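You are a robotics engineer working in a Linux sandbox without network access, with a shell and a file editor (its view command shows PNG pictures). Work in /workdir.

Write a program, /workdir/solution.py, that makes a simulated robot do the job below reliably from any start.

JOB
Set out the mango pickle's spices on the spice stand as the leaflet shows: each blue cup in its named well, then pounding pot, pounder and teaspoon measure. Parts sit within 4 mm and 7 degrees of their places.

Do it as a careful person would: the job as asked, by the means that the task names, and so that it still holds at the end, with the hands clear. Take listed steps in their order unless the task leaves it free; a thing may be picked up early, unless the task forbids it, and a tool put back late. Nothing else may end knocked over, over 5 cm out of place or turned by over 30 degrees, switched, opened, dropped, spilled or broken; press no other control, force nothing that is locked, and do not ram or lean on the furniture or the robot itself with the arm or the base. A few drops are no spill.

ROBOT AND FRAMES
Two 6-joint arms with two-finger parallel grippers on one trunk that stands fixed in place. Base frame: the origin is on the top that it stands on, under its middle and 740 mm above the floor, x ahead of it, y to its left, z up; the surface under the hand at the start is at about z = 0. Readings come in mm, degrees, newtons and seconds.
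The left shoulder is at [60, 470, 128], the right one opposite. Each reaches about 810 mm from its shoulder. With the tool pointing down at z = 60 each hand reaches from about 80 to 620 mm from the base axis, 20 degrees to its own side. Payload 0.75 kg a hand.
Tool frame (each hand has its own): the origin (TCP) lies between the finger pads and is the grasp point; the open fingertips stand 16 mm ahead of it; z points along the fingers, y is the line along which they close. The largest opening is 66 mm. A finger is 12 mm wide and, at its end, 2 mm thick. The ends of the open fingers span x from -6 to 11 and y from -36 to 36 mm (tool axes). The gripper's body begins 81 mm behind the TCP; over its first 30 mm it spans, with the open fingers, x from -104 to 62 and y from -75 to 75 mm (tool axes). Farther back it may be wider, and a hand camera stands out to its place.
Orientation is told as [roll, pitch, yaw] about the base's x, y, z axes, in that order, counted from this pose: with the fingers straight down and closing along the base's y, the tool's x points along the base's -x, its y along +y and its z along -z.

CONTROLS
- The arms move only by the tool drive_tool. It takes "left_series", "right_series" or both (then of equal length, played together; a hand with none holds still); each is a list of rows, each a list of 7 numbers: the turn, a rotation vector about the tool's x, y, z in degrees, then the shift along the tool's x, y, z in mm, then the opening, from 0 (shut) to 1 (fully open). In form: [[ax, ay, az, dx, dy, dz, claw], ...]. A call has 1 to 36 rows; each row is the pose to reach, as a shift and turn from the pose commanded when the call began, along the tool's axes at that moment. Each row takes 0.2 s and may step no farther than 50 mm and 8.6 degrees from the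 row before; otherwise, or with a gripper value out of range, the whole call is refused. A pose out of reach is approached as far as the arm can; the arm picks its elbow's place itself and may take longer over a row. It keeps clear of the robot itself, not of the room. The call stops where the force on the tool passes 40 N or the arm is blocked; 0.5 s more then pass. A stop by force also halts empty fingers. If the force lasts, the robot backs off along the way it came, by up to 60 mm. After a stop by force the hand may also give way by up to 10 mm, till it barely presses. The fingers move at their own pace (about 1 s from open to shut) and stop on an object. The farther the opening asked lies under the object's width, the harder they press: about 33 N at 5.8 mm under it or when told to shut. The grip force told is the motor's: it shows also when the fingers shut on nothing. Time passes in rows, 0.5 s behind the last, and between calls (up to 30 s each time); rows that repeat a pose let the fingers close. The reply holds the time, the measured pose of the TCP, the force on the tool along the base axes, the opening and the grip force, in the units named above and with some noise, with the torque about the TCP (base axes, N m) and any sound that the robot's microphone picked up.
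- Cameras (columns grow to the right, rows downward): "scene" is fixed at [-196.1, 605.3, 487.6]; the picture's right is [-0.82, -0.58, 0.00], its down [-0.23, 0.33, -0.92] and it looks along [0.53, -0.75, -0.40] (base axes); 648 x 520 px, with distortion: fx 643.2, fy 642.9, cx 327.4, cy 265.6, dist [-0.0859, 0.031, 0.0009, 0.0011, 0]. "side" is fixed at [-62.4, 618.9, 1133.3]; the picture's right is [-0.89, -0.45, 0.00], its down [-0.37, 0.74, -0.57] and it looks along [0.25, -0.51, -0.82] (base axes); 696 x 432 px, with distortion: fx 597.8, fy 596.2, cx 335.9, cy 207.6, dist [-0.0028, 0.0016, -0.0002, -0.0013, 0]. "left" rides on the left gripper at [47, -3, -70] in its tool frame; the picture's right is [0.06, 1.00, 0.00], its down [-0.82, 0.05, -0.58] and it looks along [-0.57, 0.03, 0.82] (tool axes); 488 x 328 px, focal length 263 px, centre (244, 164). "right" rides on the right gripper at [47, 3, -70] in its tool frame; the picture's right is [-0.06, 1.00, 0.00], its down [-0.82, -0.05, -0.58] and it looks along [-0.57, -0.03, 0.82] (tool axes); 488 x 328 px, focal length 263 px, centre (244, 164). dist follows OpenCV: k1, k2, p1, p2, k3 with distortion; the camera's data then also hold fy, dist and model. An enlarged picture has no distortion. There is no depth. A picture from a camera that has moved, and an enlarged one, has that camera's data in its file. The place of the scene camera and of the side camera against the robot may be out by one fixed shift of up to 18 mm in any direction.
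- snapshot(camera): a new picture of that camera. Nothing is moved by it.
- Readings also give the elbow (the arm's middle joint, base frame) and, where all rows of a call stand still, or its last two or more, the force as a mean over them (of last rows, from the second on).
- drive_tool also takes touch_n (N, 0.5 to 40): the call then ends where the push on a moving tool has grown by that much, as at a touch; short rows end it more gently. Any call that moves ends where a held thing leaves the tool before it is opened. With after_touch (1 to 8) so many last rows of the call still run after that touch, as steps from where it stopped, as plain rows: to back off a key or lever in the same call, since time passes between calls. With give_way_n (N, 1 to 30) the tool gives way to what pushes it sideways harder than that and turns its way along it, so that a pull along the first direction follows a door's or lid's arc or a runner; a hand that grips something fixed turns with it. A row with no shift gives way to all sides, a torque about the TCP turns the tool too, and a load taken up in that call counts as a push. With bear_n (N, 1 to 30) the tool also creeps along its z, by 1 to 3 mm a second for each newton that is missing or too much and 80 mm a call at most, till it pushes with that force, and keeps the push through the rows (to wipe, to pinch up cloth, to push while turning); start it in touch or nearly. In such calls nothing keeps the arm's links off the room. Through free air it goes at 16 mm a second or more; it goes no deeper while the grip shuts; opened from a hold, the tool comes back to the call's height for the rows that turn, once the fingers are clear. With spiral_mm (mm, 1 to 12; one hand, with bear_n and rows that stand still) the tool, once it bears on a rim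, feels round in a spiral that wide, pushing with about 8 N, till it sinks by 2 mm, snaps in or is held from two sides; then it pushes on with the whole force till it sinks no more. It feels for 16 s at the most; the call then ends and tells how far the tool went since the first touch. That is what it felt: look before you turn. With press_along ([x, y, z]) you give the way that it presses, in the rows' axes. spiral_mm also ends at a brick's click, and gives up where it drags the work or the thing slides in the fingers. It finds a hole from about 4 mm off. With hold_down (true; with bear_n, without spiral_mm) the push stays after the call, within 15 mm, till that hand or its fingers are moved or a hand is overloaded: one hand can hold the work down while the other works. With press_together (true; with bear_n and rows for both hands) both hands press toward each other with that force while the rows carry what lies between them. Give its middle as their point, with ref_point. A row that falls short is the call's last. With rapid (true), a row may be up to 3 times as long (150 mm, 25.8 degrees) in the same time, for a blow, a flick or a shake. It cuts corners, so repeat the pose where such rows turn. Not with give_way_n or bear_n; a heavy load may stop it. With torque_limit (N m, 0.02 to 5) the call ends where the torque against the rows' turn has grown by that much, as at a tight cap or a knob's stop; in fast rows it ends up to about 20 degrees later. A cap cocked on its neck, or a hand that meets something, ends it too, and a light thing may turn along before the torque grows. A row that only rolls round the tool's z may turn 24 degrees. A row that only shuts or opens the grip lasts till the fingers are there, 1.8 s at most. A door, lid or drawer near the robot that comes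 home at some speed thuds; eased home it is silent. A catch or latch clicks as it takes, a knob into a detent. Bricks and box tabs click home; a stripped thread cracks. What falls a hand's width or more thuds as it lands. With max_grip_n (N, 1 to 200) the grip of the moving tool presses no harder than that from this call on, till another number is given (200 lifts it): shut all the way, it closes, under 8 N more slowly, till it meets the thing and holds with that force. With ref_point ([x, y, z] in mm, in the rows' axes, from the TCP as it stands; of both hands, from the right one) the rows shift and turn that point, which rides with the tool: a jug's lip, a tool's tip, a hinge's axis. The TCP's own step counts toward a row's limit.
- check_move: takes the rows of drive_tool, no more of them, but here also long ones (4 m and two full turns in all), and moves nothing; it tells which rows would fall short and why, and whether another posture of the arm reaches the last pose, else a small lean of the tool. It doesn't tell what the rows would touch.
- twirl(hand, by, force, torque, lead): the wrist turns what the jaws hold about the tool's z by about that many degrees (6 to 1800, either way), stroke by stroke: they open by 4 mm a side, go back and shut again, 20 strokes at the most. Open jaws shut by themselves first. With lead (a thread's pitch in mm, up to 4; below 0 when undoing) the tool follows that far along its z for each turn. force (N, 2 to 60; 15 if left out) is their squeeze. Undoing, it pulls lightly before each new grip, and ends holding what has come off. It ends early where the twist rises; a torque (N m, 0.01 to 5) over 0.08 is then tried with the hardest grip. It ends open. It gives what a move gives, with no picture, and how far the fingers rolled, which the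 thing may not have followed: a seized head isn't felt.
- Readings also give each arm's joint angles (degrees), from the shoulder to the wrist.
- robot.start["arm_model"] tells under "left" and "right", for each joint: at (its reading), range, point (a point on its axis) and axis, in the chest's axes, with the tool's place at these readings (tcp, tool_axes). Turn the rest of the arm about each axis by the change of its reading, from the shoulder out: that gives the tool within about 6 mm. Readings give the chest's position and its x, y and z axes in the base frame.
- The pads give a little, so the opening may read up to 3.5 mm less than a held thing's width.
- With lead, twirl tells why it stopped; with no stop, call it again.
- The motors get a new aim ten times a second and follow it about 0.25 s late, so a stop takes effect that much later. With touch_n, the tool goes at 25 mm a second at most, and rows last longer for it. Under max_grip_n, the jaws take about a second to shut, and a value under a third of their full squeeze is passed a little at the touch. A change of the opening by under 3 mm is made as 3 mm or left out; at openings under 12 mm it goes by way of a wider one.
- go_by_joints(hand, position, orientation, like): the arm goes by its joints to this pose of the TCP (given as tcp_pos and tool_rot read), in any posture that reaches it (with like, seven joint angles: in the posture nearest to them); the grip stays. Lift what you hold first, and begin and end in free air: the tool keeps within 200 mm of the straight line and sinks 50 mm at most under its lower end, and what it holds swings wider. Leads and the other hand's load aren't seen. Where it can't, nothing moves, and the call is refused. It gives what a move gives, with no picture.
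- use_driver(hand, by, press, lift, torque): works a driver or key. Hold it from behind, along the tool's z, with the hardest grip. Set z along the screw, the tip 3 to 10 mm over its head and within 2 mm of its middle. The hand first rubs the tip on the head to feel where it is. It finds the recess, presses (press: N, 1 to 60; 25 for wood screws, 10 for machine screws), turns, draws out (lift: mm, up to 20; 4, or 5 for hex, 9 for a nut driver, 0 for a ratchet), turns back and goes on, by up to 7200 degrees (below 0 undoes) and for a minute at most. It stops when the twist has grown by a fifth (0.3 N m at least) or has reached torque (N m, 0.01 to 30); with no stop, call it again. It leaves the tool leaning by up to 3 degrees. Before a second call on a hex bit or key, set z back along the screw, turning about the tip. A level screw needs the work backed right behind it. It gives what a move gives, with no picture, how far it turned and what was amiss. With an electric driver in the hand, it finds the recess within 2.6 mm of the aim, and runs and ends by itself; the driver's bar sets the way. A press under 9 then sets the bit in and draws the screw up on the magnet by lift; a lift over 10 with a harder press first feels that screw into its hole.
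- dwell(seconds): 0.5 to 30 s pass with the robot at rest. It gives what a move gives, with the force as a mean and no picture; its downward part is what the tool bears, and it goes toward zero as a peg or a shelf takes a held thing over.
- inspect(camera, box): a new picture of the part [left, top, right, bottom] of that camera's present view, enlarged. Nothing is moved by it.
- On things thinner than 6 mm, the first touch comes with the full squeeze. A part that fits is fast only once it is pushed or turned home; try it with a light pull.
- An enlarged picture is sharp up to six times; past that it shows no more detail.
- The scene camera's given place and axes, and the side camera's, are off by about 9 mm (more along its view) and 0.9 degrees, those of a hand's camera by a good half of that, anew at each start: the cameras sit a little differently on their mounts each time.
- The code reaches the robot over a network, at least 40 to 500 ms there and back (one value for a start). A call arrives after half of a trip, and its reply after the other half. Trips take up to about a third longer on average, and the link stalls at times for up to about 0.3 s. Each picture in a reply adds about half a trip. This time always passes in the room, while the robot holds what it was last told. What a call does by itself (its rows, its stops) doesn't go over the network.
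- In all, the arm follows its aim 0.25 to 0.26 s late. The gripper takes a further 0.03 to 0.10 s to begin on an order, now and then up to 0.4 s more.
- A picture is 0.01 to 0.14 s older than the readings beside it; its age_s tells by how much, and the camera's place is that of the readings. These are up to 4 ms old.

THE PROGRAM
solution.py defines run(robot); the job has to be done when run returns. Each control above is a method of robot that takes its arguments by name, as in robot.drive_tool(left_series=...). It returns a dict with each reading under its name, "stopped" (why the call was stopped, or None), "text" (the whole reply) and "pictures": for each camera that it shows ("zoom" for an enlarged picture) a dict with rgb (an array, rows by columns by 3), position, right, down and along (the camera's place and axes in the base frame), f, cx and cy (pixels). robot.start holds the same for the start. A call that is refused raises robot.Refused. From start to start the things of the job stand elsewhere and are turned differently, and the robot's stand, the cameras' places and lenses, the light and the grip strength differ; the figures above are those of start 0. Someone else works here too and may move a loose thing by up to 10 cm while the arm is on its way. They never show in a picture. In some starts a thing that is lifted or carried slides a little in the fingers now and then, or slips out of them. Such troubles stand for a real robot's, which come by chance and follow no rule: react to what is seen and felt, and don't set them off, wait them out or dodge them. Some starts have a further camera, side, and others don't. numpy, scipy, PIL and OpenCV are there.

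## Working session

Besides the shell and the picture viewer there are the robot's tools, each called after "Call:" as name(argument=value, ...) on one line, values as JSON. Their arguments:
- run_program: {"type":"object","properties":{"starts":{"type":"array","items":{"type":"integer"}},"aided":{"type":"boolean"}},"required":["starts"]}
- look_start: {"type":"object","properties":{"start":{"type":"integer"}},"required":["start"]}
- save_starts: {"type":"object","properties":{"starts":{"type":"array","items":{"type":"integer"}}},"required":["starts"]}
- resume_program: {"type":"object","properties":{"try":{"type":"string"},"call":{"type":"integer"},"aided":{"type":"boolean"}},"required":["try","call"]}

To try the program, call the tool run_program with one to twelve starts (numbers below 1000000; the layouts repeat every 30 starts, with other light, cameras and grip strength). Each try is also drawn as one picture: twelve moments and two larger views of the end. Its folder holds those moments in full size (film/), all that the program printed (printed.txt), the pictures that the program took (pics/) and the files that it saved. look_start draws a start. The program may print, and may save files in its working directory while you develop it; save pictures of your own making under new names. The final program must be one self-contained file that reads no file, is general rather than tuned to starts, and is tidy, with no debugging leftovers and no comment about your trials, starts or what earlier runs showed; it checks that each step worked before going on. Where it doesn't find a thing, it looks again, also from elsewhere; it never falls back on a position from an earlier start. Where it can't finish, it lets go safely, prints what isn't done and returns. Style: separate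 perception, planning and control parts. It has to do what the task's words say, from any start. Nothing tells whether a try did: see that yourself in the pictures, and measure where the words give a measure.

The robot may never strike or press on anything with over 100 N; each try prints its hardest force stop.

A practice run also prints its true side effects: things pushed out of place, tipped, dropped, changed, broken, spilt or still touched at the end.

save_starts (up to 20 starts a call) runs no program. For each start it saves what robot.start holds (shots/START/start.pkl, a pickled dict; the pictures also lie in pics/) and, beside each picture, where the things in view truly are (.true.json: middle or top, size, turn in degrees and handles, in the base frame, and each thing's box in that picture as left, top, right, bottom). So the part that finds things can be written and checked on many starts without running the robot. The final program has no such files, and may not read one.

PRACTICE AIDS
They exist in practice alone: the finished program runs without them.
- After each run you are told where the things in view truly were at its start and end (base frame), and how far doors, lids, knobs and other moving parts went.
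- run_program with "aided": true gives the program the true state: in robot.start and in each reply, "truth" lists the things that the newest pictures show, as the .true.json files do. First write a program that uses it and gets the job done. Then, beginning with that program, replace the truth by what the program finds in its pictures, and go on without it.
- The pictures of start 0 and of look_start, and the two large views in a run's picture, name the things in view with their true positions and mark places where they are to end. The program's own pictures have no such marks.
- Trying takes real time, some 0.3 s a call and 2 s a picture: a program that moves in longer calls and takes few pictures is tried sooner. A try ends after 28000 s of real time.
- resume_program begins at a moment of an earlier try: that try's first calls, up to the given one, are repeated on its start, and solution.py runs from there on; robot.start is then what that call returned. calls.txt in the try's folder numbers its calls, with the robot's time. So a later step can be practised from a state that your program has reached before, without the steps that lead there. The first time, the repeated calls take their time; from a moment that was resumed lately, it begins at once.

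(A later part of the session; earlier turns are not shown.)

```bash
cd /workdir && cat src/c2_parts.py
```

```text
# ---- The parts -----------------------------------------------------------------------

SPICE_TINT = dict(zip(SPICES, np.array([[0.33, 2.2], [0.89, 0.7], [-0.01, 0.08], [0.02, 0.35], [-0.01, -0.04]])))
BOARD_PROBES = lattice(np.arange(-112, 113, 8), np.r_[-322:-150:8, 154:323:8], (BOARD_TOP,))


def board_colours(view):
    """Unclipped colours of the white work board, scaled to a brightness of one."""
    pixels = view.pixels(BOARD_PROBES)
    colours = sample(view.rgb, pixels)[shows(view.free, pixels)]
    low, high = colours.min(1), colours.max(1)
    colours = colours[(high < 245) & (low > 90) & (low > 0.7 * high)]
    return colours / colours.mean(1, keepdims=True)


def ramp(value, low, high):
    return np.clip((value - low) / (high - low), 0, 1).astype(np.float32)


def tint_view(view, white):
    """Give the view its white-balanced log colour ratios, and from them a map of each material."""
    view.tint = -np.diff(np.log(view.rgb / white + 8), axis=2).astype(np.float32)
    red, yellow = view.tint[..., 0], view.tint[..., 1]
    warm = ramp(red, 0.03, 0.11) * ramp(view.rgb[..., 0], 15, 35)
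    view.materials = {"blue": ramp(-red - yellow, 0.15, 0.55) * ramp(view.rgb[..., 2], 30, 60),
                      "brass": ramp(yellow - red, 0.14, 0.36) * warm,
                      "pale wood": ramp(yellow - 1.2 * red, -0.01, 0.1) * warm}


def outline(shape, eye):
    """Points and tangents of a shape's outline from the eye, with the outside to their right."""
    points, tangents = shape.creases(eye)
    sight = (eye - points) / norm(eye - points, axis=1, keepdims=True)
    right = np.cross(tangents, sight)
    size = norm(right, axis=1, keepdims=True)
    rays = points[:, None] + np.r_[-100:-12:4, -12:12:1, 12:100:4][:, None] * sight[:, None]
    inside = [shape.distance(rays + side * 0.25 * (right / (size + 1e-9))[:, None]).min(1) < 0 for side in (-1, 1)]
    keep = (inside[0] != inside[1]) & (size[:, 0] > 0.1)
    return points[keep], (tangents * np.where(inside[0], 1, -1)[:, None])[keep]


def near_lip(shape, eye):
    """The inner edge of the rim on the eye's side, with the opening to its right."""
    points, tangents = shape.mouth()
    near = (np.cross(tangents, [0, 0, 1]) * (eye - points)).sum(1) > -6
    return points[near], -tangents[near]


def fit_part(view, free, shape, pose, information, sunk=-1.0, strict=False):
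    """A part's pose in the table frame, if enough of its outline is made out near the given one.

    The outline is fitted first to the map of its material, then finely to the colours.
    The part may be hidden up to the height sunk.
    """
    def edges(eye, step):
        pieces = [edge_set(outline(shape, eye), step)]
        columns = join(pieces + [edge_set(near_lip(shape, eye), step, 0.5)] if shape is CUP else pieces)
        return tuple(column[columns[0][:, 2] > sunk] for column in columns)

    start = inv(view.pose) @ pose
    prior = start, information + np.diag([0, 0, 0 if shape is SPOON else 1e8, 0, 0, 0])
    reach = np.clip(6 * view.focal / norm(start[:3, 3]), 5, 16)
    material = np.dstack([100 + 80 * cv2.GaussianBlur(view.materials[shape.material], (0, 0), 0.8)] * 3)
    rough = fit_edges(view, material, free, lambda eye: edges(eye, (-1, -1, -1)), start, prior,
                      [reach] + [r for r in (11, 7) if r < reach] + [4, 3], 2.0)
    fine = fit_edges(view, view.rgb, free, lambda eye: edges(eye, (1, 0, -1) if shape is CUP else (0, 0, 0)),
                     rough.pose, prior, (2.5, 2))
    # seen from above, the pounder's shaft mirrors its surroundings and is missing from the map
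    support = min(rough.support + (0.35 if shape is POUNDER and not strict else 0), 1.2 * fine.support)
    whole = edges(inv(start)[:3, 3], (0, 0, 0))[3].sum()
    fit_part.last = rough.support, fine.support, fine.seen / whole, view.pose @ fine.pose
    return view.pose @ fine.pose if support > 0.6 and support * fine.seen > (0.45 if strict else 0.33) * whole else None


def spread_information(turns, shifts):
    """Information matrix for these standard deviations, in degrees and mm."""
    return np.diag(1 / np.r_[np.multiply(turns, DEG), shifts] ** 2)


STANDING = spread_information((1, 1, 8), (6, 6, 2))


def held_information(grip):
    """How far a held part may be from this pose: it can slide and swing only between the pads."""
    axes = grip[:3, :3]
    to_pads = np.block([[axes, 0 * axes], [np.cross(grip[:3, 3] - PAD, axes.T).T, axes]])
    return to_pads.T @ spread_information((1, 5, 1), (3, 0.7, 3)) @ to_pads


def support_height(spots):
    """The height of what a part stands on at these spots (n, 2)."""
    height = np.where((np.abs(spots) < BOARD_HALF + 10).all(-1), BOARD_TOP, 0)
    height = np.where((np.abs(spots) < STAND_HALF).all(-1), STAND_TOP, height)
    for name in ORDER[:-1]:
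        height = np.where(norm(spots - PLACES[name][:2, 3], axis=-1) < 7, PLACES[name][2, 3], height)
    return height


def straightened(shape, pose):
    """The pose set upright about the grasp point, if it leans no more than a fit may err."""
    point = np.array(GRASPS[shape][0], float)
    level = upright(carry(pose, [point])[0], yaw_of(pose)) @ rigid(position=-point)
    return level if lean_of(pose) < 3 * DEG else pose


def in_range(view, points):
    """Whether points are near enough, and seen steeply enough, for a good fit."""
    sight = view.pose[:3, 3] - points
    return (norm(sight, axis=-1) < 460) & (norm(sight[..., :2], axis=-1) < 1.4 * sight[..., 2] + 45)


def likely_poses(view, free, shape, count):
    """Upright poses at which the shape's probes fall on its material, the best first."""
    material = cv2.dilate(view.materials[shape.material] * free, np.ones((3, 3)))
    middle = shape.height / 2 + BOARD_TOP
    scale = view.focal / (view.pose[2, 3] - middle)
    stride = int(np.clip(2 * scale, 2, 6))
    near = cv2.distanceTransform((material < 0.7).astype(np.uint8), cv2.DIST_L2, 3) < shape.hollow * scale + 2
    seeds = np.argwhere(near[::stride, ::stride])[:, ::-1] * float(stride)
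    spots = view.ground(seeds, middle)[:, :2]
    for _ in range(2):
        spots = view.ground(seeds, support_height(spots)[:, None] + shape.height / 2)[:, :2]
    spots = spots[(spots[:, 0] < 175) & in_range(view, np.c_[spots, np.full(len(spots), middle)])]
    if not len(spots):
        return []
    yaws = np.arange(0, 360, 5 if shape is SPOON else 360) * DEG
    poses = upright(np.c_[spots, support_height(spots)][:, None], yaws).reshape(-1, 4, 4)
    evidence = np.where(free > 0, material - 0.5, 0).astype(np.float32)
    points, weights = shape.probes
    scores = sample(evidence, view.project(inv(view.pose) @ poses, points)) @ weights / np.abs(weights).sum()
    best = []
    while len(best) < count and scores.max() > 0.2:
        best.append(poses[scores.argmax()])
        scores[norm(poses[:, :2, 3] - best[-1][:2, 3], axis=1) < 20] = 0
    return best


def spice_tint(view, free, pose):
    """The median tint of what is in the cup at this pose, or None if too little of it shows."""
    cup = inv(view.pose) @ pose
    mouth = cv2.erode(view.cover(cup, [ring((0, 0, CUP.height), 21, 24)[0]], 0), np.ones((3, 3)))
    heap = view.cover(cup, [ring((0, 0, 26), 16, 24)[0]], 0) & mouth & free
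    heap = (heap > 0) & (view.materials["blue"] < 0.3)
    tints = view.tint[heap & (view.rgb.max(2) < 247)]
    return np.median(tints, 0) if len(tints) >= max(60, 0.1 * heap.sum()) else None


class Label:
    """The evidence for where round a cup its label sits, by direction in the table frame."""
    BEARINGS = np.arange(360) * DEG
    ARC, HEIGHTS = 94.5 * DEG, np.linspace(20.5, 26.5, 5)

    def __init__(self):
        self.evidence, self.doubt = np.zeros(360), np.pi

    def add(self, view, free, pose):
        normals = np.c_[np.cos(self.BEARINGS), np.sin(self.BEARINGS), np.zeros(360)]
        local = CUP.radius * normals[:, None] + self.HEIGHTS[:, None] * [0, 0, 1]
        points = carry(pose @ upright((0, 0, 0), -yaw_of(pose)), local)
        pixels, sight = view.pixels(points), view.pose[:3, 3] - points[:, 2]
        distance = norm(sight, axis=1)
        detail = (normals * sight).sum(1) / distance * view.focal / distance  # pixels per mm of wall
        bare, level = sample(view.materials["blue"], pixels).mean(1), sample(view.rgb, pixels)[..., 2].mean(1)
        bare *= ramp(level / (maximum_filter1d(level * bare, 21, mode="wrap") + 1), 0.5, 0.9)  # a label may be dark
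        self.evidence += np.clip(detail - 0.25, 0, None) ** 2 * shows(free, pixels).all(1) * (1 - 2 * bare)

    def estimate(self, expected):
        """The label's likeliest bearing, and how far off that may be."""
        within = np.abs(wrap(self.BEARINGS[:, None] - self.BEARINGS)) <= self.ARC / 2
        score = within @ self.evidence
        good = score > score.max() - 0.2
        middle = self.BEARINGS[np.argmax(within @ good + good)]
        offsets = wrap(self.BEARINGS[good] - middle)
        doubt = np.ptp(offsets) / 2
        if doubt > 10 * DEG and good[round(expected / DEG) % 360]:
            return expected, doubt
        return middle + np.median(offsets[np.abs(offsets) < np.pi / 2]), doubt
```

```bash
cd /workdir && cat src/c3_scene.py
```

```text
# ---- What is known of the scene ------------------------------------------------------

@dataclass(eq=False)
class Part:
    shape: object
    pose: np.ndarray
    name: str = ""
    tints: list = field(default_factory=list)  # a cup's contents: weight and tint from each picture
    label: Label = field(default_factory=Label)
    grip: np.ndarray = None  # while it is held, its pose in the tool frame

    @property
    def middle(self):
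        return carry(self.pose, [(0, 0, self.shape.height / 2)])[0]


class Scene:
    """Keeps the calibration and the parts' poses up to date from the pictures."""

    def __init__(self, calibration):
        self.calibration, self.finder = calibration, StandFinder()
        self.parts, self.fixtures = [], []
        self.whites = {hand: [np.ones((1, 3))] for hand in HANDS}
        self.sightings = dict.fromkeys(HANDS, 0)  # how often each camera has made out the stand

    def obstacles(self):
        return self.parts + self.fixtures

    def part(self, name):
        return next((part for part in self.parts if part.name == name), None)

    def missing(self):
        return [name for name in ORDER if not self.part(name)]

    def learn_mount(self, view):
        """Calibrate the camera's place on the hand; tells whether the fingers were made out."""
        def predict(state):
            return inv(self.calibration.mount(view.hand, state))
        fit = fit_fingers(view, self.calibration.expect(predict))
        if fit.support > 0.7:
            self.calibration.update(predict, fit)
        return fit.support > 0.7

    def _stand_from(self, view):
        """The stand's pose in this camera's frame, as a function of the calibration's state."""
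        return lambda state: inv(self.calibration.camera(view.hand, view.reading, state))

    def _doubt(self, view):
        """How far the point that the camera looks at may be from where it is thought to be."""
        ahead = rigid(position=(0, 0, 150))
        _, information = self.calibration.expect(
            lambda state: self.calibration.camera(view.hand, view.reading, state) @ ahead)
        return np.sqrt(np.trace(inv(information)[3:5, 3:5]))

    def register(self, view):
        """Give the view its pose, corrected on the stand where that is made out."""
        view.mask_fingers(self.calibration.mount(view.hand))
        self._pose(view)
        prior, doubt = self.calibration.expect(self._stand_from(view)), self._doubt(view)
        free = view.free_of(self.obstacles())
        if doubt < 4 or self.sightings[view.hand] >= 3:
            fit = fit_stand(view, free, prior[0], prior)
        else:
            fit = self.finder.find(view, free, prior[0], min(30 + 2 * doubt, 180))
        self.last = doubt, fit, free
        if fit is not None and fit.matched > 25 and fit.support > 0.5:
            if not any(self.sightings.values()):
                self.calibration.seed_stand(self.calibration.stand() @ view.pose @ fit.pose)
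            self.calibration.update(self._stand_from(view), fit)
            self.sightings[view.hand] += 1
            self._pose(view)

    def _pose(self, view):
        view.pose = self.calibration.camera(view.hand, view.reading)
        for part in self.parts:
            if part.grip is not None:
                part.pose = self.calibration.tool(view.hand, view.reading) @ part.grip

    def observe(self, view):
        """Take in a picture; gives the parts whose poses it showed."""
        self.register(view)
        if self._doubt(view) > 12:
            return []
        self.whites[view.hand].append(board_colours(view))
        tint_view(view, np.median(np.concatenate(self.whites[view.hand]), 0))
        in_view = [part for part in self.parts if part.grip is not None or self._presence(view, part) is not None]
        seen = [part for part in in_view if self._track(view, part)]
        doubtful = [part for part in in_view if part not in seen and part.grip is None]
        new = self._discover(view, doubtful)
        for part in doubtful:
            moved = any(other.shape is part.shape and norm((other.pose - part.pose)[:3, 3]) < 130 for other in new)
            if moved or (self._presence(view, part) or 0) < 0.15:
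                self.parts.remove(part)
        for part in seen + new:
            if part.shape is CUP:
                self._read_cup(view, part)
        self._name_parts()
        return seen + new

    def _clear_of_others(self, view, part):
        """The pixels where neither the fingers nor other parts can be taken for this one."""
        def depth(thing):
            return norm(carry(thing.pose, [(0, 0, thing.shape.height)]) - view.pose[:3, 3])
        return view.free_of([other for other in self.parts if other is not part and
                             (other.shape.material == part.shape.material or depth(other) < depth(part))], 2)

    def _presence(self, view, part):
        """How much of the part's place shows its material, or None if the picture cannot tell."""
        points, weights = part.shape.probes
        pixels = view.pixels(carry(part.pose, points[weights > 0]))
        visible = shows(self._clear_of_others(view, part), pixels)
        if visible.mean() < 0.6 or not in_range(view, part.middle):
            return None
        return sample(cv2.dilate(view.materials[part.shape.material], np.ones((5, 5))), pixels[visible]).mean()

    @staticmethod
    def _sunk(shape, pose):
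        """The height up to which a part at this pose is hidden in its seat."""
        if (np.abs(pose[:2, 3]) < STAND_HALF).all() and shape is not SPOON:
            return STAND_TOP - pose[2, 3] - 1
        return HOLDER.height + 2 if shape is POUNDER and pose[2, 3] < BOARD_TOP + HOLDER.height else -1.0

    def _track(self, view, part):
        held = part.grip is not None
        pose = fit_part(view, self._clear_of_others(view, part), part.shape, part.pose,
                        held_information(part.grip) if held else STANDING, self._sunk(part.shape, part.pose))
        if pose is None:
            return False
        part.pose = pose if held else straightened(part.shape, pose)
        if held:
            part.grip = inv(self.calibration.tool(view.hand, view.reading)) @ pose
        return True

    def _discover(self, view, doubtful):
        """Add the parts that the picture shows where none was known."""
        new = []
        for shape in (CUP, POT, SPOON, POUNDER):
            known = [part for part in self.parts if part not in doubtful]
            wanted = list(SHAPES.values()).count(shape) - sum(part.shape is shape for part in known)
            guesses = likely_poses(view, view.free_of(known, 2), shape, wanted + 2) if wanted else []
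            for guess in guesses:
                part = Part(shape, guess)
                part.pose = fit_part(view, view.free_of(known, 1), shape, guess, STANDING, self._sunk(shape, guess), True)
                if wanted and part.pose is not None and all(
                        other.shape.distance(carry(inv(other.pose) @ part.pose, shape.skin)).min() > -4 for other in known):
                    for group in (new, known, self.parts):
                        group.append(part)
                    wanted -= 1
                    if shape is POUNDER and not self.fixtures:
                        self.fixtures.append(Part(HOLDER, part.pose))
        return new

    def _read_cup(self, view, cup):
        free = self._clear_of_others(view, cup)
        tint = spice_tint(view, free, cup.pose)
        if tint is not None:
            cup.tints.append((norm((cup.pose - view.pose)[:3, 3]) ** -2, tint))
        if cup.grip is None:
            cup.label.add(view, free, cup.pose)
            bearing, cup.label.doubt = cup.label.estimate(yaw_of(cup.pose) + np.pi)
            cup.pose = cup.pose @ upright((0, 0, 0), bearing - np.pi - yaw_of(cup.pose))

    def _name_parts(self):
        cups = [part for part in self.parts if part.shape is CUP]
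        misfit = np.zeros((len(cups), len(SPICES)))
        for row, cup in zip(misfit, cups):
            if cup.tints:
                weights, tints = zip(*cup.tints)
                row[:] = norm(np.average(tints, 0, weights) - list(SPICE_TINT.values()), axis=1)
        for cup, spice in zip(*linear_sum_assignment(misfit)):
            cups[cup].name = SPICES[spice]
        for part in self.parts:
            part.name = part.name or next(name for name in ORDER if SHAPES[name] is part.shape)
```

```bash
cd /workdir && cat src/d_plan.py src/e_control.py
```

```text
# ======================================================================================
# Planning: clearance, postures, viewpoints, grasps and routes
# ======================================================================================

GRIPPER_BODY = np.vstack([lattice(np.linspace(-24, 24, 4), np.linspace(-77, 77, 12), (-74,)),
                          lattice((38, 52, 66), (-14, 0, 14), (-58, -85)),
                          lattice((-38, -53, -68), np.linspace(-30, 30, 5), (-90,)),
                          lattice((-85, -104, -120), np.linspace(-35, 35, 5), (-88, -150)),
                          lattice((-45, 45), (-45, 45), (-150, -215))])
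FINGER_DEPTHS = np.array([16, 10, 4, -2, -8, -14, -23, -33, -42, -52])
POSTS = [(Turned([(52, 0), (52, 60), (40, 61), (40, 110), (22, 111), (22, 220)]), (0, 0, 0)),
         (Turned([(75, 0), (75, 170)]), (60, 470, 0)), (Turned([(75, 0), (75, 170)]), (60, -470, 0))]


RELAY_SPOTS = np.array([(-76, 36, STAND_TOP), (*POT_WELL, WELL_FLOOR), (0, -230, BOARD_TOP), (0, 220, BOARD_TOP)])
RELAY_COST = 4.0


def finger_points(opening):
    return np.vstack([finger_corners(opening, side, FINGER_DEPTHS) for side in (-1, 1)])


def hand_points(opening):
    return np.vstack([GRIPPER_BODY, finger_points(opening)])


def openings(shape):
    """How wide the fingers are to come down round a part, and to let go of it."""
    return np.minimum(GRASPS[shape][1] + np.array([24, 10]), FULL_OPENING)


def beyond(value, limit, scale):
    return (np.maximum(value - limit, 0) / scale) ** 2


@dataclass
class Hop:
    """One pick and place: the hand, how it holds the part, and where it sets it down."""
    cost: float
    hand: str
    hold: np.ndarray  # the tool in the part's frame
    place: np.ndarray  # the part in the table frame


class Planner:
    """Chooses tool poses, all in the table frame, for the scene as it is known."""
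    YAWS = np.arange(36) * 10 * DEG
    PITCHES = np.arange(-30, 31, 10) * DEG

    def __init__(self, calibration, scene):
        self.calibration, self.scene = calibration, scene

    # ---- Costs ----

    def gaps(self, tools, points, ignore=()):
        """The least distance from these points of the tool to each obstacle, for each tool pose."""
        points = carry(tools, points)
        x, z = points[..., 0], points[..., 2]
        surfaces = np.min([z, box_distance(points, [*BOARD_HALF, BOARD_TOP]),
                           box_distance(points, [*STAND_HALF, STAND_TOP])], 0)
        leaflet = corner_distance(0.88 * (138 + 0.53 * z - x), z - 275)
        gaps = [surfaces, leaflet]
        gaps += [box_distance(points - [*peg, 0], [*PEG_HALF, PEG_TOP]) for peg in PEGS]
        gaps += [shape.distance(carry(self.calibration.stand(), points) - foot) - 8 for shape, foot in POSTS]
        gaps += [part.shape.distance(carry(inv(part.pose), points))
                 for part in self.scene.obstacles() if part not in ignore]
        return np.stack([gap.min(-1) for gap in gaps], -1)

    def crowding(self, tools, points, least, scale, ignore=()):
        """A cost that grows as the hand nears things, and is infinite within the least gap."""
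        gaps = self.gaps(tools, points, ignore) - least
        return np.where(gaps.min(-1) < 0, np.inf, 15 * np.exp(-np.maximum(gaps, 0) / scale).sum(-1))

    def strain(self, hand, tools):
        """A cost that grows as the arm nears its limits, and is infinite beyond them."""
        readings = self.calibration.reading_for(hand, tools)
        span = norm(wrist_from_shoulder(hand, readings), axis=-1)
        waist, shoulder, elbow, twist, bend, roll = np.moveaxis(inverse_kinematics(hand, readings), -1, 0)
        # the right elbow must not swing out over the table's edge, where the wall is
        swing = -UPPER_ARM[2] * np.sin(shoulder) * np.sin(waist) if hand == "right" else 0 * span
        limits = [(span, 540, 590), (np.abs(waist) / DEG, 125, 160), (-shoulder / DEG, 70, 98),
                  (elbow / DEG, 155, 172), (np.abs(twist) / DEG, 45, 100), (bend / DEG, 110, 122),
                  (-bend / DEG, -35, -15), (np.abs(roll) / DEG, 135, 166), (swing, 35, 72)]
        cost = sum(4 * beyond(value, easy, hard - easy) for value, easy, hard in limits)
        return np.where(np.any([value > hard for value, _, hard in limits], 0), np.inf, cost)

    # ---- Viewpoints ----

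    def viewpoint(self, hand, tool, target, distance, slant, bearing=None):
        """The cost and tool pose of the best look at a target.

        The camera is to be about that far off, slant from the vertical, and at that
        bearing from the target if one is given.
        """
        yaw, pitch, far = lattice(self.YAWS, self.PITCHES[1:], distance * np.array([1, 1.25, 1.55, 1.9])).T
        tools = tool_pose((0, 0, 0), yaw, pitch)
        cameras = tools @ self.calibration.mount(hand)
        above_axis = np.clip(35 * DEG - pitch - slant, 0, 17 * DEG)
        sight = np.cos(above_axis)[:, None] * cameras[:, :3, 2] - np.sin(above_axis)[:, None] * cameras[:, :3, 1]
        tools[:, :3, 3] = target - far[:, None] * sight - cameras[:, :3, 3]
        cost = (self.strain(hand, tools) + self.crowding(tools, hand_points(FULL_OPENING), 18, 3)
                + 3 * np.log(far / distance) + ((np.arccos(-sight[:, 2]) - slant) / (12 * DEG)) ** 2
                + 0.5 * (pitch / (20 * DEG)) ** 2 + 0.15 * np.abs(wrap(yaw - tool_angles(tool)[0]))
                + np.where(tools[:, 2, 3] > 290, np.inf, 0))
        if bearing is not None:
            cost += (wrap(yaw + np.pi - bearing) / (25 * DEG)) ** 2
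        return cost.min(), tools[cost.argmin()]

    # ---- Grasps ----

    def _holds(self, shape):
        yaw, pitch = lattice(self.YAWS[::18 if shape is SPOON else 1], self.PITCHES).T
        return tool_pose(GRASPS[shape][0], yaw, pitch) @ rigid(position=-PAD)

    def _stance(self, hand, part, places, holds, opening):
        """The cost of standing with each hold (columns) round the part at each place (rows)."""
        tools = (places[:, None] @ holds).reshape(-1, 4, 4)
        _, first, index = np.unique(tools.reshape(-1, 16).round(3) + 0.0, True, True, axis=0)
        tools = tools[first]
        cost = (np.maximum(self.strain(hand, tools), self.strain(hand, shifted(tools, (0, 0, 40))))
                + (np.arccos(np.clip(-tools[:, 2, 2], -1, 1)) / (18 * DEG)) ** 2)
        able = np.isfinite(cost)
        if able.any():
            cost[able] += (self.crowding(tools[able], finger_points(opening), 0.5, 2.5, [part])
                           + self.crowding(tools[able], GRIPPER_BODY, 3, 5, [part]))
        return cost[index].reshape(len(places), -1)

    def _turns(self, part, spot):
        """The part standing on this spot at every yaw, beginning with its present one."""
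        return upright(spot, yaw_of(part.pose) + self.YAWS)

    def _goals(self, part):
        place = PLACES[part.name]
        return place[None] if part.shape in (CUP, SPOON) else self._turns(part, place[:3, 3])

    def _relays(self, part):
        """Clear places where the part may wait for another grasp."""
        spots = [*RELAY_SPOTS[2 if part.shape is SPOON else 0:]] if part.shape is not POUNDER else []
        spots += [PLACES[part.name][:3, 3]] if part.shape is CUP else []
        places = np.concatenate([self._turns(part, spot) for spot in spots] + [np.zeros((0, 4, 4))])
        for other in self.scene.obstacles():
            if other is not part:
                places = places[other.shape.distance(carry(inv(other.pose) @ places, part.shape.skin)).min(-1) > 8]
        return places

    def _turning(self, part, places):
        return 0.15 * np.abs(wrap(yaw_of(places) - yaw_of(part.pose)))[:, None]

    def hop(self, part):
        """The best next pick and place to bring the part to its place, by way of a relay if need be."""
        holds, goals, (wide, narrow) = self._holds(part.shape), self._goals(part), openings(part.shape)
        pick = {hand: self._stance(hand, part, part.pose[None], holds, wide) for hand in HANDS}
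        finish = {hand: self._stance(hand, part, goals, holds, narrow) for hand in HANDS}
        options = [(hand, goals, pick[hand] + finish[hand]) for hand in HANDS]
        relays = self._relays(part)
        if len(relays) and min(costs.min() for _, _, costs in options) > RELAY_COST:
            wait = {hand: self._stance(hand, part, relays, holds, wide) for hand in HANDS}
            onward = np.min([(wait[hand] + finish[hand].min(0)).min(1) for hand in HANDS], 0)[:, None]
            options += [(hand, relays, pick[hand] + wait[hand] + onward + RELAY_COST) for hand in HANDS]
        hops = []
        for hand, places, costs in options:
            costs = costs + self._turning(part, places)
            place, hold = np.unravel_index(costs.argmin(), costs.shape)
            hops.append(Hop(costs.min(), hand, holds[hold], places[place]))
        return min(hops, key=lambda hop: hop.cost)

    # ---- Routes ----

    def _polar(self, hand, tool):
        """A tool pose as the wrist's radius and angle about the shoulder, height and three turns."""
        wrist = wrist_from_shoulder(hand, self.calibration.stand() @ tool)
        waist, (yaw, pitch, roll) = np.arctan2(wrist[1], wrist[0]), tool_angles(tool)
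        last_joint = inverse_kinematics(hand, self.calibration.reading_for(hand, tool))[5]
        return np.array([norm(wrist[:2]), waist, tool[2, 3], wrap(yaw - waist + last_joint) - last_joint, pitch, roll])

    def sweep(self, hand, start, goal):
        """Tool poses from start to goal, the wrist swinging about the shoulder."""
        ends = [self._polar(hand, tool) for tool in (start, goal)]
        change = ends[1] - ends[0]
        count = 2 + int(max(norm(goal[:3, 3] - start[:3, 3]) / 8, abs(change[1] + change[3]) / (4 * DEG)))
        radius, waist, height, twist, pitch, roll = np.linspace(*ends, count).T
        tools = tool_pose((0, 0, 0), waist + twist, pitch, roll)
        wrists = SHOULDER[hand] + radius[:, None] * np.c_[np.cos(waist), np.sin(waist), np.zeros(count)]
        tools[:, :3, 3] = carry(inv(self.calibration.stand()), wrists) + HAND_LENGTH * tools[:, :3, 2]
        tools[:, 2, 3] = height
        return tools

    def _raised(self, hand, tool, height):
        if height <= tool[2, 3]:
            return tool
        reading = self.calibration.reading_for(hand, tool)
        return self.calibration.tool(hand, drawn_in(hand, shifted(reading, (0, 0, height - tool[2, 3])), 596))

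    def route(self, hand, start, goal, points, margin, ignore=()):
        """Poses up from start, across as low as is clear by the margin, and down to goal; or None."""
        for height in np.arange(min(start[2, 3], goal[2, 3], 300), 301, 8):
            first, last = (self._raised(hand, tool, height) for tool in (start, goal))
            across = self.sweep(hand, first, last)
            if self.gaps(across, points, ignore).min() < margin:
                continue
            up, down = self.sweep(hand, start, first), self.sweep(hand, goal, last)
            if all((gaps > np.minimum(gaps[0] - 2, margin / 2)).all()
                   for gaps in (self.gaps(leg, points, ignore) for leg in (up, down))):
                return np.concatenate([up, across, down[::-1]])
        return None


# ======================================================================================
# Control: moving soft, sticky arms to true poses
# ======================================================================================

class Unfinished(Exception):
    """A step that did not work out."""


def read_pose(reply, hand):
    roll, pitch, yaw = np.array(reply[f"{hand}_tool_rot"]) * DEG
    return tool_pose(reply[f"{hand}_tcp_pos"], yaw, pitch, roll)


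class Play:
    """Learns how far each joint stays behind its command: sag, and friction against its motion."""
    SAG = np.array([0, -1.0, -1.0, 0, 0, 0]) * DEG
    FRICTION = np.array([0.25, 0.55, 0.45, 0.13, 0.06, 0.28]) * DEG
    SCATTER = np.array([[0.09], [0.12], [0.2], [0.14], [0.2], [0.16]]) * DEG

    def __init__(self):
        self.terms = np.c_[self.SAG, np.zeros(6), self.FRICTION]
        self.covariance = np.tile(np.diag([0.5, 0.2, 0.15]) ** 2 * DEG ** 2, (6, 1, 1))

    @staticmethod
    def _causes(joints, sense):
        return np.stack(np.broadcast_arrays(gravity_load(joints), 1.0, sense), -1)

    def lag(self, joints, sense):
        return (self._causes(joints, sense) * self.terms).sum(-1)

    def forget(self, amount):
        """Allow for a change of posture or load."""
        self.covariance += np.diag([0.0, 1.0, 0.3]) * amount ** 2

    def learn(self, joints, sense, lag, which):
        causes = self._causes(joints, sense)
        lever = np.einsum("jab,jb->ja", self.covariance, causes)
        gain = which[:, None] * lever / ((lever * causes).sum(1, keepdims=True) + self.SCATTER ** 2)
        self.terms = self.terms + gain * (lag - self.lag(joints, sense))[:, None]
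        self.terms[:, 2] = np.maximum(self.terms[:, 2], 0)
        self.covariance = self.covariance - gain[:, :, None] * lever[:, None]


class Arm:
    """One arm with its gripper and camera. Poses are true ones, in the table frame."""

    def __init__(self, robot, hand, calibration):
        self.robot, self.hand, self.calibration = robot, hand, calibration
        self.play, self.claw = Play(), 1.0
        self._take(robot.start)
        self.command = self.reading

    def _take(self, reply):
        self.reply, self.reading = reply, read_pose(reply, self.hand)
        self.opening = reply[f"{self.hand}_gripper_width"]
        self.calibration.note_posture(self.hand, self.reading)

    @property
    def pose(self):
        return self.calibration.tool(self.hand, self.reading)

    def wake(self):
        """Command a known pose close to the present one, so that later rows start from it."""
        self.command = drawn_in(self.hand, shifted(self.reading, (0, 0, 10)), 575)
        self._take(self.robot.go_by_joints(hand=self.hand, position=self.command[:3, 3].tolist(),
                                           orientation=(tool_angles(self.command)[::-1] / DEG).tolist(),
                                           like=self.reply[f"{self.hand}_joint angles"]))

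    def picture(self):
        picture = self.robot.snapshot(camera=self.hand)["pictures"][self.hand]
        return View(self.hand, picture, self.reading, self.opening)

    def _drive(self, commands, **options):
        """Send commanded poses of the base frame as rows; tells whether all of them ran."""
        for batch in np.array_split(commands, (len(commands) + 23) // 24):
            rows = np.c_[to_twist(inv(self.command) @ batch) / np.repeat([DEG, 1], 3), np.full(len(batch), self.claw)]
            self._take(self.robot.drive_tool(**{f"{self.hand}_series": rows.tolist()}, **options))
            self.command = self.reading if self.reply["stopped"] else batch[-1]
            if self.reply["stopped"]:
                return False
        return True

    @staticmethod
    def _pace(readings, stride):
        """Poses along a path, one for each row, easing in and out."""
        steps = to_twist(inv(readings[:-1]) @ readings[1:])
        lengths = np.maximum(norm(steps[:, 3:], axis=1) / stride, norm(steps[:, :3], axis=1) / (6 * DEG)) + 1e-6
        count = int(np.ceil(lengths.sum())) + 2
        speeds = np.minimum(np.minimum(np.arange(1, count + 1) / 2, np.arange(count, 0, -1) / 3), 1)
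        marks = np.interp(np.cumsum(speeds) / speeds.sum() * lengths.sum(), np.r_[0, np.cumsum(lengths)],
                          np.arange(len(readings)))
        leg = np.minimum(marks.astype(int), len(steps) - 1)
        return readings[leg] @ from_twist(steps[leg] * (marks - leg)[:, None])

    def follow(self, path, stride=30.0, in_touch=False):
        """Go through these poses, leading each joint by its play; tells whether nothing stopped it."""
        readings = np.concatenate([[self.reading], self.calibration.reading_for(self.hand, np.asarray(path))])
        start, goals = (inverse_kinematics(self.hand, poses) for poses in (self.reading, self._pace(readings, stride)))
        commands, mark, sense = [], start, np.zeros(6)
        for goal in goals:
            moving = np.abs(goal - mark) > 0.04 * DEG
            sense, mark = np.where(moving, np.sign(goal - mark), sense), np.where(moving, goal, mark)
            commands.append(goal + self.play.lag(goal, sense))
        if not self._drive(forward_kinematics(self.hand, np.array(commands + commands[-1:]))):
            return False
        if not in_touch:
            joints = inverse_kinematics(self.hand, self.reading)
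            self.play.forget(0.015 * DEG + min(0.002 * norm(joints - start), 0.08 * DEG))
            self.play.learn(joints, sense, commands[-1] - joints, sense != 0)
        return True

    def settle(self, goal, tolerance=0.8, point=FINGERTIP):
        """Close in on a pose until this point of the tool is within the tolerance."""
        for _ in range(5):
            miss = inv(goal) @ self.pose
            if norm(carry(miss, [point]) - point) < tolerance and norm(to_twist(miss)[:3]) < tolerance * DEG:
                break
            if not self.follow([goal], 10):
                return False
        return True

    def set_opening(self, width, **options):
        self.claw = float(np.clip(width / FULL_OPENING, 0, 1))
        return self._drive(np.array([self.command] * 6), **options)
```

```bash
cd /workdir && cat src/f_job.py; cat dev/trace.py dev/rec.py build.py
```

```text
# ======================================================================================
# The job
# ======================================================================================

STAND_GUESSES = ((250, -40, 0), (170, 0, 0), (340, -80, 0), (250, 60, 0), (250, -140, 0))  # base frame


def raised(pose, height):
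    return shifted(pose, (0, 0, height))


class Job:
    def __init__(self, robot):
        start = robot.start
        self.calibration = Calibration({hand: nominal_mount(start["pictures"][hand], read_pose(start, hand))
                                        for hand in HANDS})
        self.calibration.seed_stand(upright(STAND_GUESSES[0]))
        self.scene = Scene(self.calibration)
        self.planner = Planner(self.calibration, self.scene)
        self.arms = {hand: Arm(robot, hand, self.calibration) for hand in HANDS}
        self.mounted = {hand: self.scene.learn_mount(View(hand, start["pictures"][hand], arm.reading, arm.opening))
                        for hand, arm in self.arms.items()}
        self.active = None

    # ---- Moving and looking ----

    def rest_pose(self, hand):
        return inv(self.calibration.stand()) @ tool_pose((330, 430 * SIDE[hand], 250), 0)

    def use(self, hand):
        """This hand's arm, once the other is out of its way; with None, both rest."""
        if self.active not in (None, hand):
            self.go(self.arms[self.active], self.rest_pose(self.active))
        self.active = hand
        return self.arms.get(hand)

    def go(self, arm, goal, part=None):
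        """Take the hand, with the part if it holds one, to a pose by a clear route."""
        points = hand_points(arm.opening)
        if part:
            points = np.vstack([points, carry(part.grip, part.shape.skin)])
        path = self.planner.route(arm.hand, arm.pose, goal, points, 10, [part])
        if path is None:
            raise Unfinished("there is no clear route")
        if not arm.follow(path, 20 if part else 30):
            raise Unfinished(f"the arm was stopped: {arm.reply['stopped']}")

    def look(self, arm):
        view = arm.picture()
        if not self.mounted[arm.hand]:
            self.mounted[arm.hand] = self.scene.learn_mount(view)
        return self.scene.observe(view)

    def view(self, target, distance, slant, bearing=None, hands=HANDS):
        """Look at a point with the hand that does so best; gives the parts seen."""
        options = {hand: self.planner.viewpoint(hand, self.arms[hand].pose, np.array(target), distance, slant, bearing)
                   for hand in hands}
        hand = min(hands, key=lambda hand: options[hand][0] + (0 if hand == self.active else 2))
        if not np.isfinite(options[hand][0]):
            return []
        arm = self.use(hand)
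        self.go(arm, options[hand][1])
        return self.look(arm)

    # ---- Getting to know the scene ----

    def prepare(self):
        for hand, arm in self.arms.items():
            arm.wake()
            arm.follow(self.planner.sweep(hand, arm.pose, self.rest_pose(hand)))
        self.find_stand()
        for hand in ("left", "right")[::-1]:
            self.calibrate(hand)
            self.view((0, 230 * SIDE[hand], 20), 330, 10 * DEG, np.pi, [hand])
            self.view((0, 230 * SIDE[hand], 20), 300, 30 * DEG, -90 * DEG * SIDE[hand], [hand])

    def find_stand(self):
        for hand, guess in itertools.product(("right", "left"), STAND_GUESSES):
            arm = self.use(hand)
            goal = inv(self.calibration.stand()) @ tool_pose(np.add(guess, (0, -10, 260)), 0, 20 * DEG)
            if np.isfinite(self.planner.strain(hand, goal)):
                self.go(arm, goal)
                self.look(arm)
                if self.scene.sightings[hand]:
                    return
        raise Unfinished("the spice stand was not found")

    def calibrate(self, hand):
        """Look at the stand from several sides, till this arm's errors are known."""
        for slant, bearing in ((15, None), (30, 120), (30, 60), (20, 150), (20, 90), (10, 180), (35, 100)):
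            self.view((0, 0, STAND_TOP), 250 if slant < 30 else 220, slant * DEG,
                      bearing and bearing * DEG * SIDE[hand], [hand])
            if self.scene.sightings[hand] >= 3 and self.mounted[hand] and bearing not in (None, 120):
                return
        raise Unfinished(f"the {hand} hand could not be calibrated")

    def search(self):
        """Look round till every part's whereabouts are known."""
        spots = lattice((-60, 60), (230, -230, 0), (20,))
        for (slant, bearing), spot in itertools.product(((15, None), (30, 90), (30, -90), (30, 180)), spots):
            if not self.scene.missing():
                return
            self.view(spot, 270, slant * DEG, bearing and bearing * DEG)

    def read_label(self, cup):
        """Walk the camera round a cup till it is clear which way its label faces."""
        for offset in (0, 0, 40, -40, 80, -80, 180):
            if cup.label.doubt < 2.2 * DEG:
                return
            self.view(cup.middle + [0, 0, 6], 150, 38 * DEG, yaw_of(cup.pose) + np.pi + offset * DEG)
            if cup not in self.scene.parts:
                raise Unfinished("the cup is no longer where it was")
        if cup.label.doubt > 6 * DEG:
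            raise Unfinished("the cup's label was not made out")

    # ---- Picking and placing ----

    def pick(self, arm, part, hold):
        name, planned, (point, width, squeeze) = part.name, part.pose, GRASPS[part.shape]
        if abs(arm.opening - openings(part.shape)[0]) > 3:
            arm.set_opening(openings(part.shape)[0])
        clear = part.shape.height - point[2] + 20
        self.go(arm, raised(planned @ hold, clear))
        for height in (clear, 0):
            arm.settle(raised(part.pose @ hold, height), 1.0)
            if part not in self.look(arm) or part.name != name:
                raise Unfinished("the part is not where it was")
            if norm(carry(part.pose @ hold, [PAD]) - carry(planned @ hold, [PAD])) > 12:
                raise Unfinished("the part has moved")
            if not arm.settle(raised(part.pose @ hold, height), 1.0):
                raise Unfinished("the hand met something")
        arm.set_opening(0, max_grip_n=squeeze)
        if not width - 6 < arm.opening < width + 4:
            raise Unfinished("the fingers did not close on the part")
        part.grip, part.label = inv(hold), Label()
        arm.play.forget(0.2 * DEG)
        if not arm.follow([raised(arm.pose, self.scene._sunk(part.shape, part.pose) + 16)], 8):
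            raise Unfinished(f"the lift was stopped: {arm.reply['stopped']}")

    def align(self, arm, part, goal):
        """Bring the held part to a pose by sight."""
        for _ in range(4):
            self.look(arm)
            if norm((part.pose - goal)[:2, 3]) < 0.7 and abs((part.pose - goal)[2, 3]) < 1.5:
                return
            if not arm.settle(goal @ inv(part.grip), 0.5, part.grip[:3, 3]):
                raise Unfinished("the part met something")

    def put(self, arm, part, place):
        mouth = PEG_TOP if part.shape is SPOON else STAND_TOP
        depth = mouth - place[2, 3] if (np.abs(place[:2, 3]) < STAND_HALF).all() else 0
        self.go(arm, raised(place, depth + 12) @ inv(part.grip), part)
        for _ in range(3):
            self.align(arm, part, raised(place, depth + 5))
            arm.follow([raised(place, -1) @ inv(part.grip)], 4, in_touch=True)
            self.look(arm)
            if part.pose[2, 3] < place[2, 3] + 3:
                break
            arm.follow([raised(place, depth + 8) @ inv(part.grip)], 8, in_touch=True)
        self.let_go(arm, part)

    def let_go(self, arm, part):
        arm.set_opening(openings(part.shape)[1])
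        part.grip = None
        arm.play.forget(0.2 * DEG)
        arm.follow([raised(arm.pose, part.shape.height - GRASPS[part.shape][0][2] + 22)], 12)
        self.look(arm)
        arm.set_opening(FULL_OPENING)

    def in_place(self, part):
        place = PLACES[part.name]
        return (norm((part.pose - place)[:2, 3]) < 3 and abs((part.pose - place)[2, 3]) < 4.5 and lean_of(part.pose) < 5 * DEG
                and (part.shape in (POT, POUNDER) or abs(wrap(yaw_of(part.pose) - yaw_of(place))) < 3.5 * DEG))

    def set_out(self, name):
        for _ in range(8):
            try:
                self.search()
                part = self.scene.part(name)
                if part is None:
                    raise Unfinished("the part was not found")
                if part.shape is CUP:
                    self.read_label(part)
                if self.in_place(part):
                    return
                hop = self.planner.hop(part)
                if not np.isfinite(hop.cost):
                    raise Unfinished("no hand can take it there")
                arm = self.use(hop.hand)
                self.pick(arm, part, hop.hold)
                self.put(arm, part, hop.place)
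            except Unfinished as trouble:
                print(name, trouble)
                self.recover()
        raise Unfinished(f"the {name} is not in its place")

    def recover(self):
        arm = self.arms.get(self.active)
        if arm:
            arm.set_opening(FULL_OPENING)
            for part in self.scene.parts:
                part.grip = None
            arm.follow([raised(arm.pose, 40)], 12)

    def do(self):
        self.prepare()
        for name in ORDER:
            self.set_out(name)
        self.use(None)


def run(robot):
    Job(robot).do()
class Traced(Job):
    def __init__(s,robot):
        s.robot=robot; s.views=[]; s.c=None; s.truth={}; super().__init__(robot)
    def _truth(s):
        for n,k,r in [(0,0,s.robot.start)]+s.robot.calls[-3:]:
            for t in r.get('truth') or []:
                if t['name']=='spice stand' or t['name']=='spice work board': s.c=np.array(t['centre'][:2])
                elif t['name']=='brass pounder' and s.c is None: s.c=np.array(t['centre'][:2])-[40,285]
                nm=[n for n in ORDER if n in t['name'].replace('pounding','')]
                if nm: s.truth[nm[0]]=t
    def look(s,arm):
        import sys,copy
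        view=arm.picture()
        if not s.mounted[arm.hand]: s.mounted[arm.hand]=s.scene.learn_mount(view)
        before=[(p.name,p.pose,p.grip) for p in s.scene.parts]
        seen=s.scene.observe(view); s._truth(); d,f,_=s.scene.last; fr=sys._getframe(1); tag=fr.f_code.co_name
        if tag=='view': tag=fr.f_back.f_code.co_name
        s.views.append(dict(tag=tag,name=getattr(s,'now',''),hand=arm.hand,call=len(s.robot.calls)-1,reading=view.reading,opening=view.opening,pose=view.pose,mount=s.calibration.mount(arm.hand),stand=s.calibration.stand(),tool=arm.pose,before=before,after=[(p.name,p.pose,p.grip,p in seen) for p in s.scene.parts],white=np.median(np.concatenate(s.scene.whites[arm.hand]),0),ok=True))
        p=s.scene.part(getattr(s,'now','')); x=''
        if p:
            x=f'{"S" if p in seen else "-"} {p.pose[:3,3]} yaw {yaw_of(p.pose)/DEG:.1f} lean {lean_of(p.pose)/DEG:.1f}'
            if p.shape is CUP and p.grip is None: x+=f' lab {p.label.doubt/DEG:.1f}'
            if p.grip is not None: x+=f' pad {carry(p.grip,[GRASPS[p.shape][0]])[0]-PAD}'
            t=s.truth.get(p.name)
            if t and s.c is not None: x+=f' | err {carry(p.pose,[(0,0,p.shape.height/2)])[0]-t["centre"]+np.r_[s.c,0]} z {t["foot_top_z"][0]} yaw {wrap((t["yaw"]+(180 if p.shape is SPOON else 90))*DEG)/DEG:.0f} tilt {t["tilt"]}'
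        print(f'{len(s.views)-1:3d} c{len(s.robot.calls)} {arm.hand[0]} {tag:10s} reg',None if f is None else f'{f.seen:.0f}/{f.support:.2f}',f'n{len(s.scene.parts)} w{arm.opening:.1f}',x)
        return seen
    def set_out(s,name):
        s.now=name; print('==',name); return super().set_out(name)
    def pick(s,arm,part,hold):
        print(' pick',arm.hand,part.name,'tool',tool_angles(part.pose@hold)/DEG); super().pick(arm,part,hold); print(' held',arm.opening,arm.reply[arm.hand+'_grasp_force'])
    def put(s,arm,part,place):
        print(' put',place[:3,3],'tool',tool_angles(place@inv(part.grip))/DEG); super().put(arm,part,place)
def run(robot):
    robot=Recorder(robot); job=Traced(robot)
    try: job.do()
    finally: robot.save(views=job.views,c=job.c); _b.print('pictures',len(job.views),'calls',len(robot.calls),'t',round(robot.calls[-1][2].get('t',0)))
import builtins as _b
_log=open('log.txt','w')
def print(*a,**k): _b.print(*a,**k,file=_log,flush=True)
import pickle as _pickle, time as _time
class Recorder:
    def __init__(s,robot):
        s._r=robot; s.start=robot.start; s.Refused=robot.Refused; s.calls=[]
    def __getattr__(s,n):
        def f(**k):
            r=getattr(s._r,n)(**k); s.calls.append((n,k,r))
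            if r.get('stopped'): print('   STOP',len(s.calls),r['stopped'])
            return r
        return f
    def save(s,**extra): _pickle.dump(dict(start=s.start,calls=s.calls,**extra),open('log.pkl','wb'))
np.set_printoptions(linewidth=200,formatter={'float_kind':lambda x:'%.1f'%x})
"""python build.py [tail.py]: joins src/*.py into solution.py; a tail (dev only) is appended."""
import glob,sys
text=''.join(open(f).read() for f in sorted(glob.glob('/workdir/src/*.py')))
open('/workdir/dev/sol.py','w').write(text)
for t in sys.argv[1:]: text+='\n\n'+open(t).read()
open('/workdir/solution.py','w').write(text)
```

```bash
cd /workdir && cat dev/ed.py dev/show.py dev/p2.py dev/z2.py dev/t10.py; ls runs | tail -30; ls dev
```

```text
def sub(f,*pairs):
    f='/workdir/'+f; s=open(f).read()
    for a,b in zip(pairs[::2],pairs[1::2]):
        assert a in s,(f,a)
        s=s.replace(a,b)
    open(f,'w').write(s)
def cut(f,a,b,new):
    f='/workdir/'+f; s=open(f).read(); i=s.index(a); j=s.index(b,i) if b else len(s); open(f,'w').write(s[:i]+new+s[j:])
"""python show.py run idx,idx,... [width]: pictures of a traced run with the believed outlines"""
from data import *
def views(run):
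    D=pickle.load(open(f'../runs/{run}/log.pkl','rb')); out=[]; truth={}; k=0
    for d in D['views']:
        r=D['calls'][d['call']][2]; p=r['pictures'][d['hand']]; v=View(d['hand'],p,d['reading'],d['opening']); v.pose=d['pose']; v.mask_fingers(d['mount']); v.raw=p['rgb']; v.d=d; v.tag=d['tag']
        for t in r.get('truth') or []:
            if short(t['name']): truth[short(t['name'])]=t
        v.truth=dict(truth); v.c=D['c']; out.append(v)
    return out
def overlay(v,k=1.5):
    im=cv2.resize(v.raw,None,fx=k,fy=k,interpolation=cv2.INTER_CUBIC)
    dots(im,v.pixels(PRINTED_EDGES[0]),(0,255,255),k,0)
    for n,p,g,seen in v.d['after']:
        pts=outline(SHAPES[n],(inv(p)@v.pose)[:3,3])[0]; dots(im,v.pixels(carry(p,pts)),(0,255,0) if seen else (255,0,255),k,1)
    return im
if __name__=='__main__':
    V=views(sys.argv[1]); I=[int(i) for i in sys.argv[2].split(',')]; w=int(sys.argv[3]) if sys.argv[3:] else 610
    mosaic([overlay(V[i],w/488) for i in I],min(len(I),1850//w),'../view/a.jpg',w,[f"{i} {V[i].hand} {V[i].tag} {V[i].d['name']}" for i in I])
from data import *
import json
def layout(s):
    T={}
    for f in glob.glob(f'../shots/{s}/pics/*.true.json')+glob.glob(f'../shots/{s}/*.true.json'):
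        d=json.load(open(f)); d=d if isinstance(d,list) else d.get('things',d)
        for t in d: T[t['name']]=t
    c=np.array(T['brass pounder']['centre'][:2])-[40,285]
    return c,{short(n):true_pose(t,c) for n,t in T.items() if short(n)}
if __name__=='__main__':
  st=pickle.load(open('../shots/0/start.pkl','rb')); rng=np.random.default_rng(int(sys.argv[1]) if sys.argv[1:] else 0)
  for s in range(30):
    c,P=layout(s)
    cal=Calibration({h:nominal_mount(st['pictures'][h],read_pose(st,h)) for h in HANDS}); cal.state=rng.normal(size=len(cal.state))*cal.spread; cal.seed_stand(upright((*c,0)))
    sc=Scene(cal); pl=Planner(cal,sc); sc.parts=[Part(SHAPES[n],p,n) for n,p in P.items()]; sc.fixtures=[Part(HOLDER,P['pounder'])]
    out=[]; t=time.time()
    for n in ORDER:
        p=sc.part(n)
        if p is None: out.append(n+' ??'); continue
        for k in range(4):
            h=pl.hop(p); a=tool_angles(p.pose@h.hold)/DEG
            fin=norm(h.place[:3,3]-PLACES[n][:3,3])<1 and (n in('pot','pounder') or abs(wrap(yaw_of(h.place)-yaw_of(PLACES[n])))<.01)
            out.append(f'{n[:4] if k==0 else ">"}:{h.hand[0]}{h.cost:.0f}/{a[1]:.0f}'+('' if fin else f'@{h.place[0,3]:.0f},{h.place[1,3]:.0f}'))
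            p.pose=h.place
            if fin: break
    print(s,c,'%.0fs'%(time.time()-t),' '.join(out))
from show import *
import sol
def data(name):
    out=[]
    for run in('014_start8','014_start0'):
        V=views(run); D=pickle.load(open(f'../runs/{run}/log.pkl','rb'))
        for i,z in D['Z']:
            v=V[i]
            if v.d['name']!=name: continue
            w=View(v.hand,z,v.reading,66); w.pose=v.pose; w.mask_fingers(v.d['mount']); w.raw=z['rgb']; w.true=true_pose(v.truth[name],v.c); out.append(w)
    return out
def score(shape,W,sunk=-1,draw=False):
    tot=0; ims=[]
    for w in W:
        st=inv(w.pose)@getattr(w,'fit',w.true); prior=(inv(w.pose)@w.true,spread_information((.2,.2,.5 if isinstance(shape,Spoon) else .01),(1,1,.5)))
        def ed(eye):
            E=[edge_set(outline(shape,eye))]
            if isinstance(shape,Spoon): p,t=shape.mouth(); E.append(edge_set((p,-t),(-1,-1,-1)))
            c=join(E); return tuple(x[c[0][:,2]>sunk] for x in c)
        f=fit_edges(w,w.rgb,w.free,ed,st,prior,(6,4,3,2) if not hasattr(w,'fit') else (3,2,2),1.0)
        if draw: w.fit=w.pose@f.pose
        P,T,S,_=ed(inv(f.pose)[:3,3]); px=w.project(f.pose,P); N=(w.project(f.pose,P+.1*T)-px)[:,::-1]*[-1,1]; N/=norm(N,axis=1,keepdims=True); ok=shows(w.free,px)
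        o,c=find_edges(w.rgb,px[ok],N[ok],S[ok],3); tot+=np.mean((c>0)*np.exp(-o**2/1.5))
        if draw: im=w.raw.copy(); im=cv2.resize(im,None,fx=1.25,fy=1.25); dots(im,px,(255,0,255),1.25,0); ims.append(im); print(((w.pose@f.pose)-w.true)[:3,3],end=' ')
    if draw: mosaic(ims,3,'../view/a.jpg')
    return tot/len(W)
def mk(p):
    class S(Spoon):
        BOWL=Turned([(p[0]-.8,0),(p[0],1),(p[0],p[1])],bore=p[2]); BOWL_AT=np.array([p[3],0,0]); HANDLE_AT=np.array([(p[4]+31.5)/2,0,p[6]/2]); HANDLE_HALF=np.array([(31.5-p[4])/2,p[5],p[6]/2]); ROUNDING=p[7]
    return S()
def opt(mk,p,W,sunk=-1):
    p=np.array(p,float); score(mk(p),W,sunk,True); best=score(mk(p),W,sunk); print(best)
    for step in(.5,.25,.25,.12):
        for i in range(len(p)):
            for s in(1,-1):
                while True:
                    q=p.copy(); q[i]+=s*step; c=score(mk(q),W,sunk)
                    if c>best+.0005: best,p=c,q
                    else: break
        print(best,p)
    score(mk(p),W,sunk,True)
if __name__=='__main__': opt(mk,[15,14,12.3,44.5,-59.5,6,16,2],data('spoon'))
from data import *
for run in (sys.argv[1:] or RUNS):
    D=pickle.load(open(f'../runs/{run}/log.pkl','rb')); st=D['start']
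    cal=Calibration({h:nominal_mount(st['pictures'][h],read_pose(st,h)) for h in HANDS}); cal.seed_stand(upright((250,-40,0)))
    sc=Scene(cal)
    for h in HANDS: sc.learn_mount(View(h,st['pictures'][h],read_pose(st,h),66))
    t0=time.time(); line_=[]
    V=load(run)
    for i,v in enumerate(V):
        cal.note_posture(v.hand,v.reading); before=list(sc.parts); seen=sc.observe(v)
        for p in sc.parts:
            e=p.pose[:3,3]-v.truth[p.name][:3,3] if p.name in v.truth else np.ones(3)*99
            if p not in before: line_.append(f'+{i}:{p.name}')
            if p in seen and norm(e)>6: print('   BAD',i,v.tag,p.name,e)
        for p in before:
            if p not in sc.parts: line_.append(f'-{i}:{p.name}')
        if v.tag in ORDER and sc.part(v.tag) not in seen: line_.append(f'?{i}:{v.tag}')
    print(run,'%.2fs'%((time.time()-t0)/len(V)),' '.join(line_))
    print('     ',[(p.name,round(wrap(yaw_of(p.pose)-yaw_of(V[-1].truth[p.name]))/DEG,1),round(p.label.estimate()[1]/DEG,1)) for p in sc.parts if p.shape in(CUP,SPOON)])
004_start0
005_start0
005_start2
005_start4
005_start8
006_start23
007_start0
008_start3
009_start3
010_start1
010_start2
010_start20
010_start3
010_start5
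010_start7
011_start109
011_start2
011_start20
011_start26
011_start44
011_start71
012_start5
013_start0
013_start13
013_start26
013_start27
013_start3
013_start8
014_start0
014_start8
base0.py
cups.pkl
data.py
e1.py
e2.py
e3.py
e4.py
e5.py
e6.py
ed.py
fing.py
finger.pkl
fit0.py
fit1.py
fit2.py
fit3.py
fit4.py
fr1.py
g.pkl
kin0.py
m1.py
m2.py
mosaic.py
p1.py
p2.py
poses.pkl
poses1.pkl
poses2.pkl
rec.py
rect.py
show.py
sol.py
t1.py
t10.py
t11.py
t2.py
t3.py
t4.py
t5.py
t6.py
t7.py
t8.py
t9.py
top.py
trace.py
v1.py
y1.py
z1.py
z2.py
```

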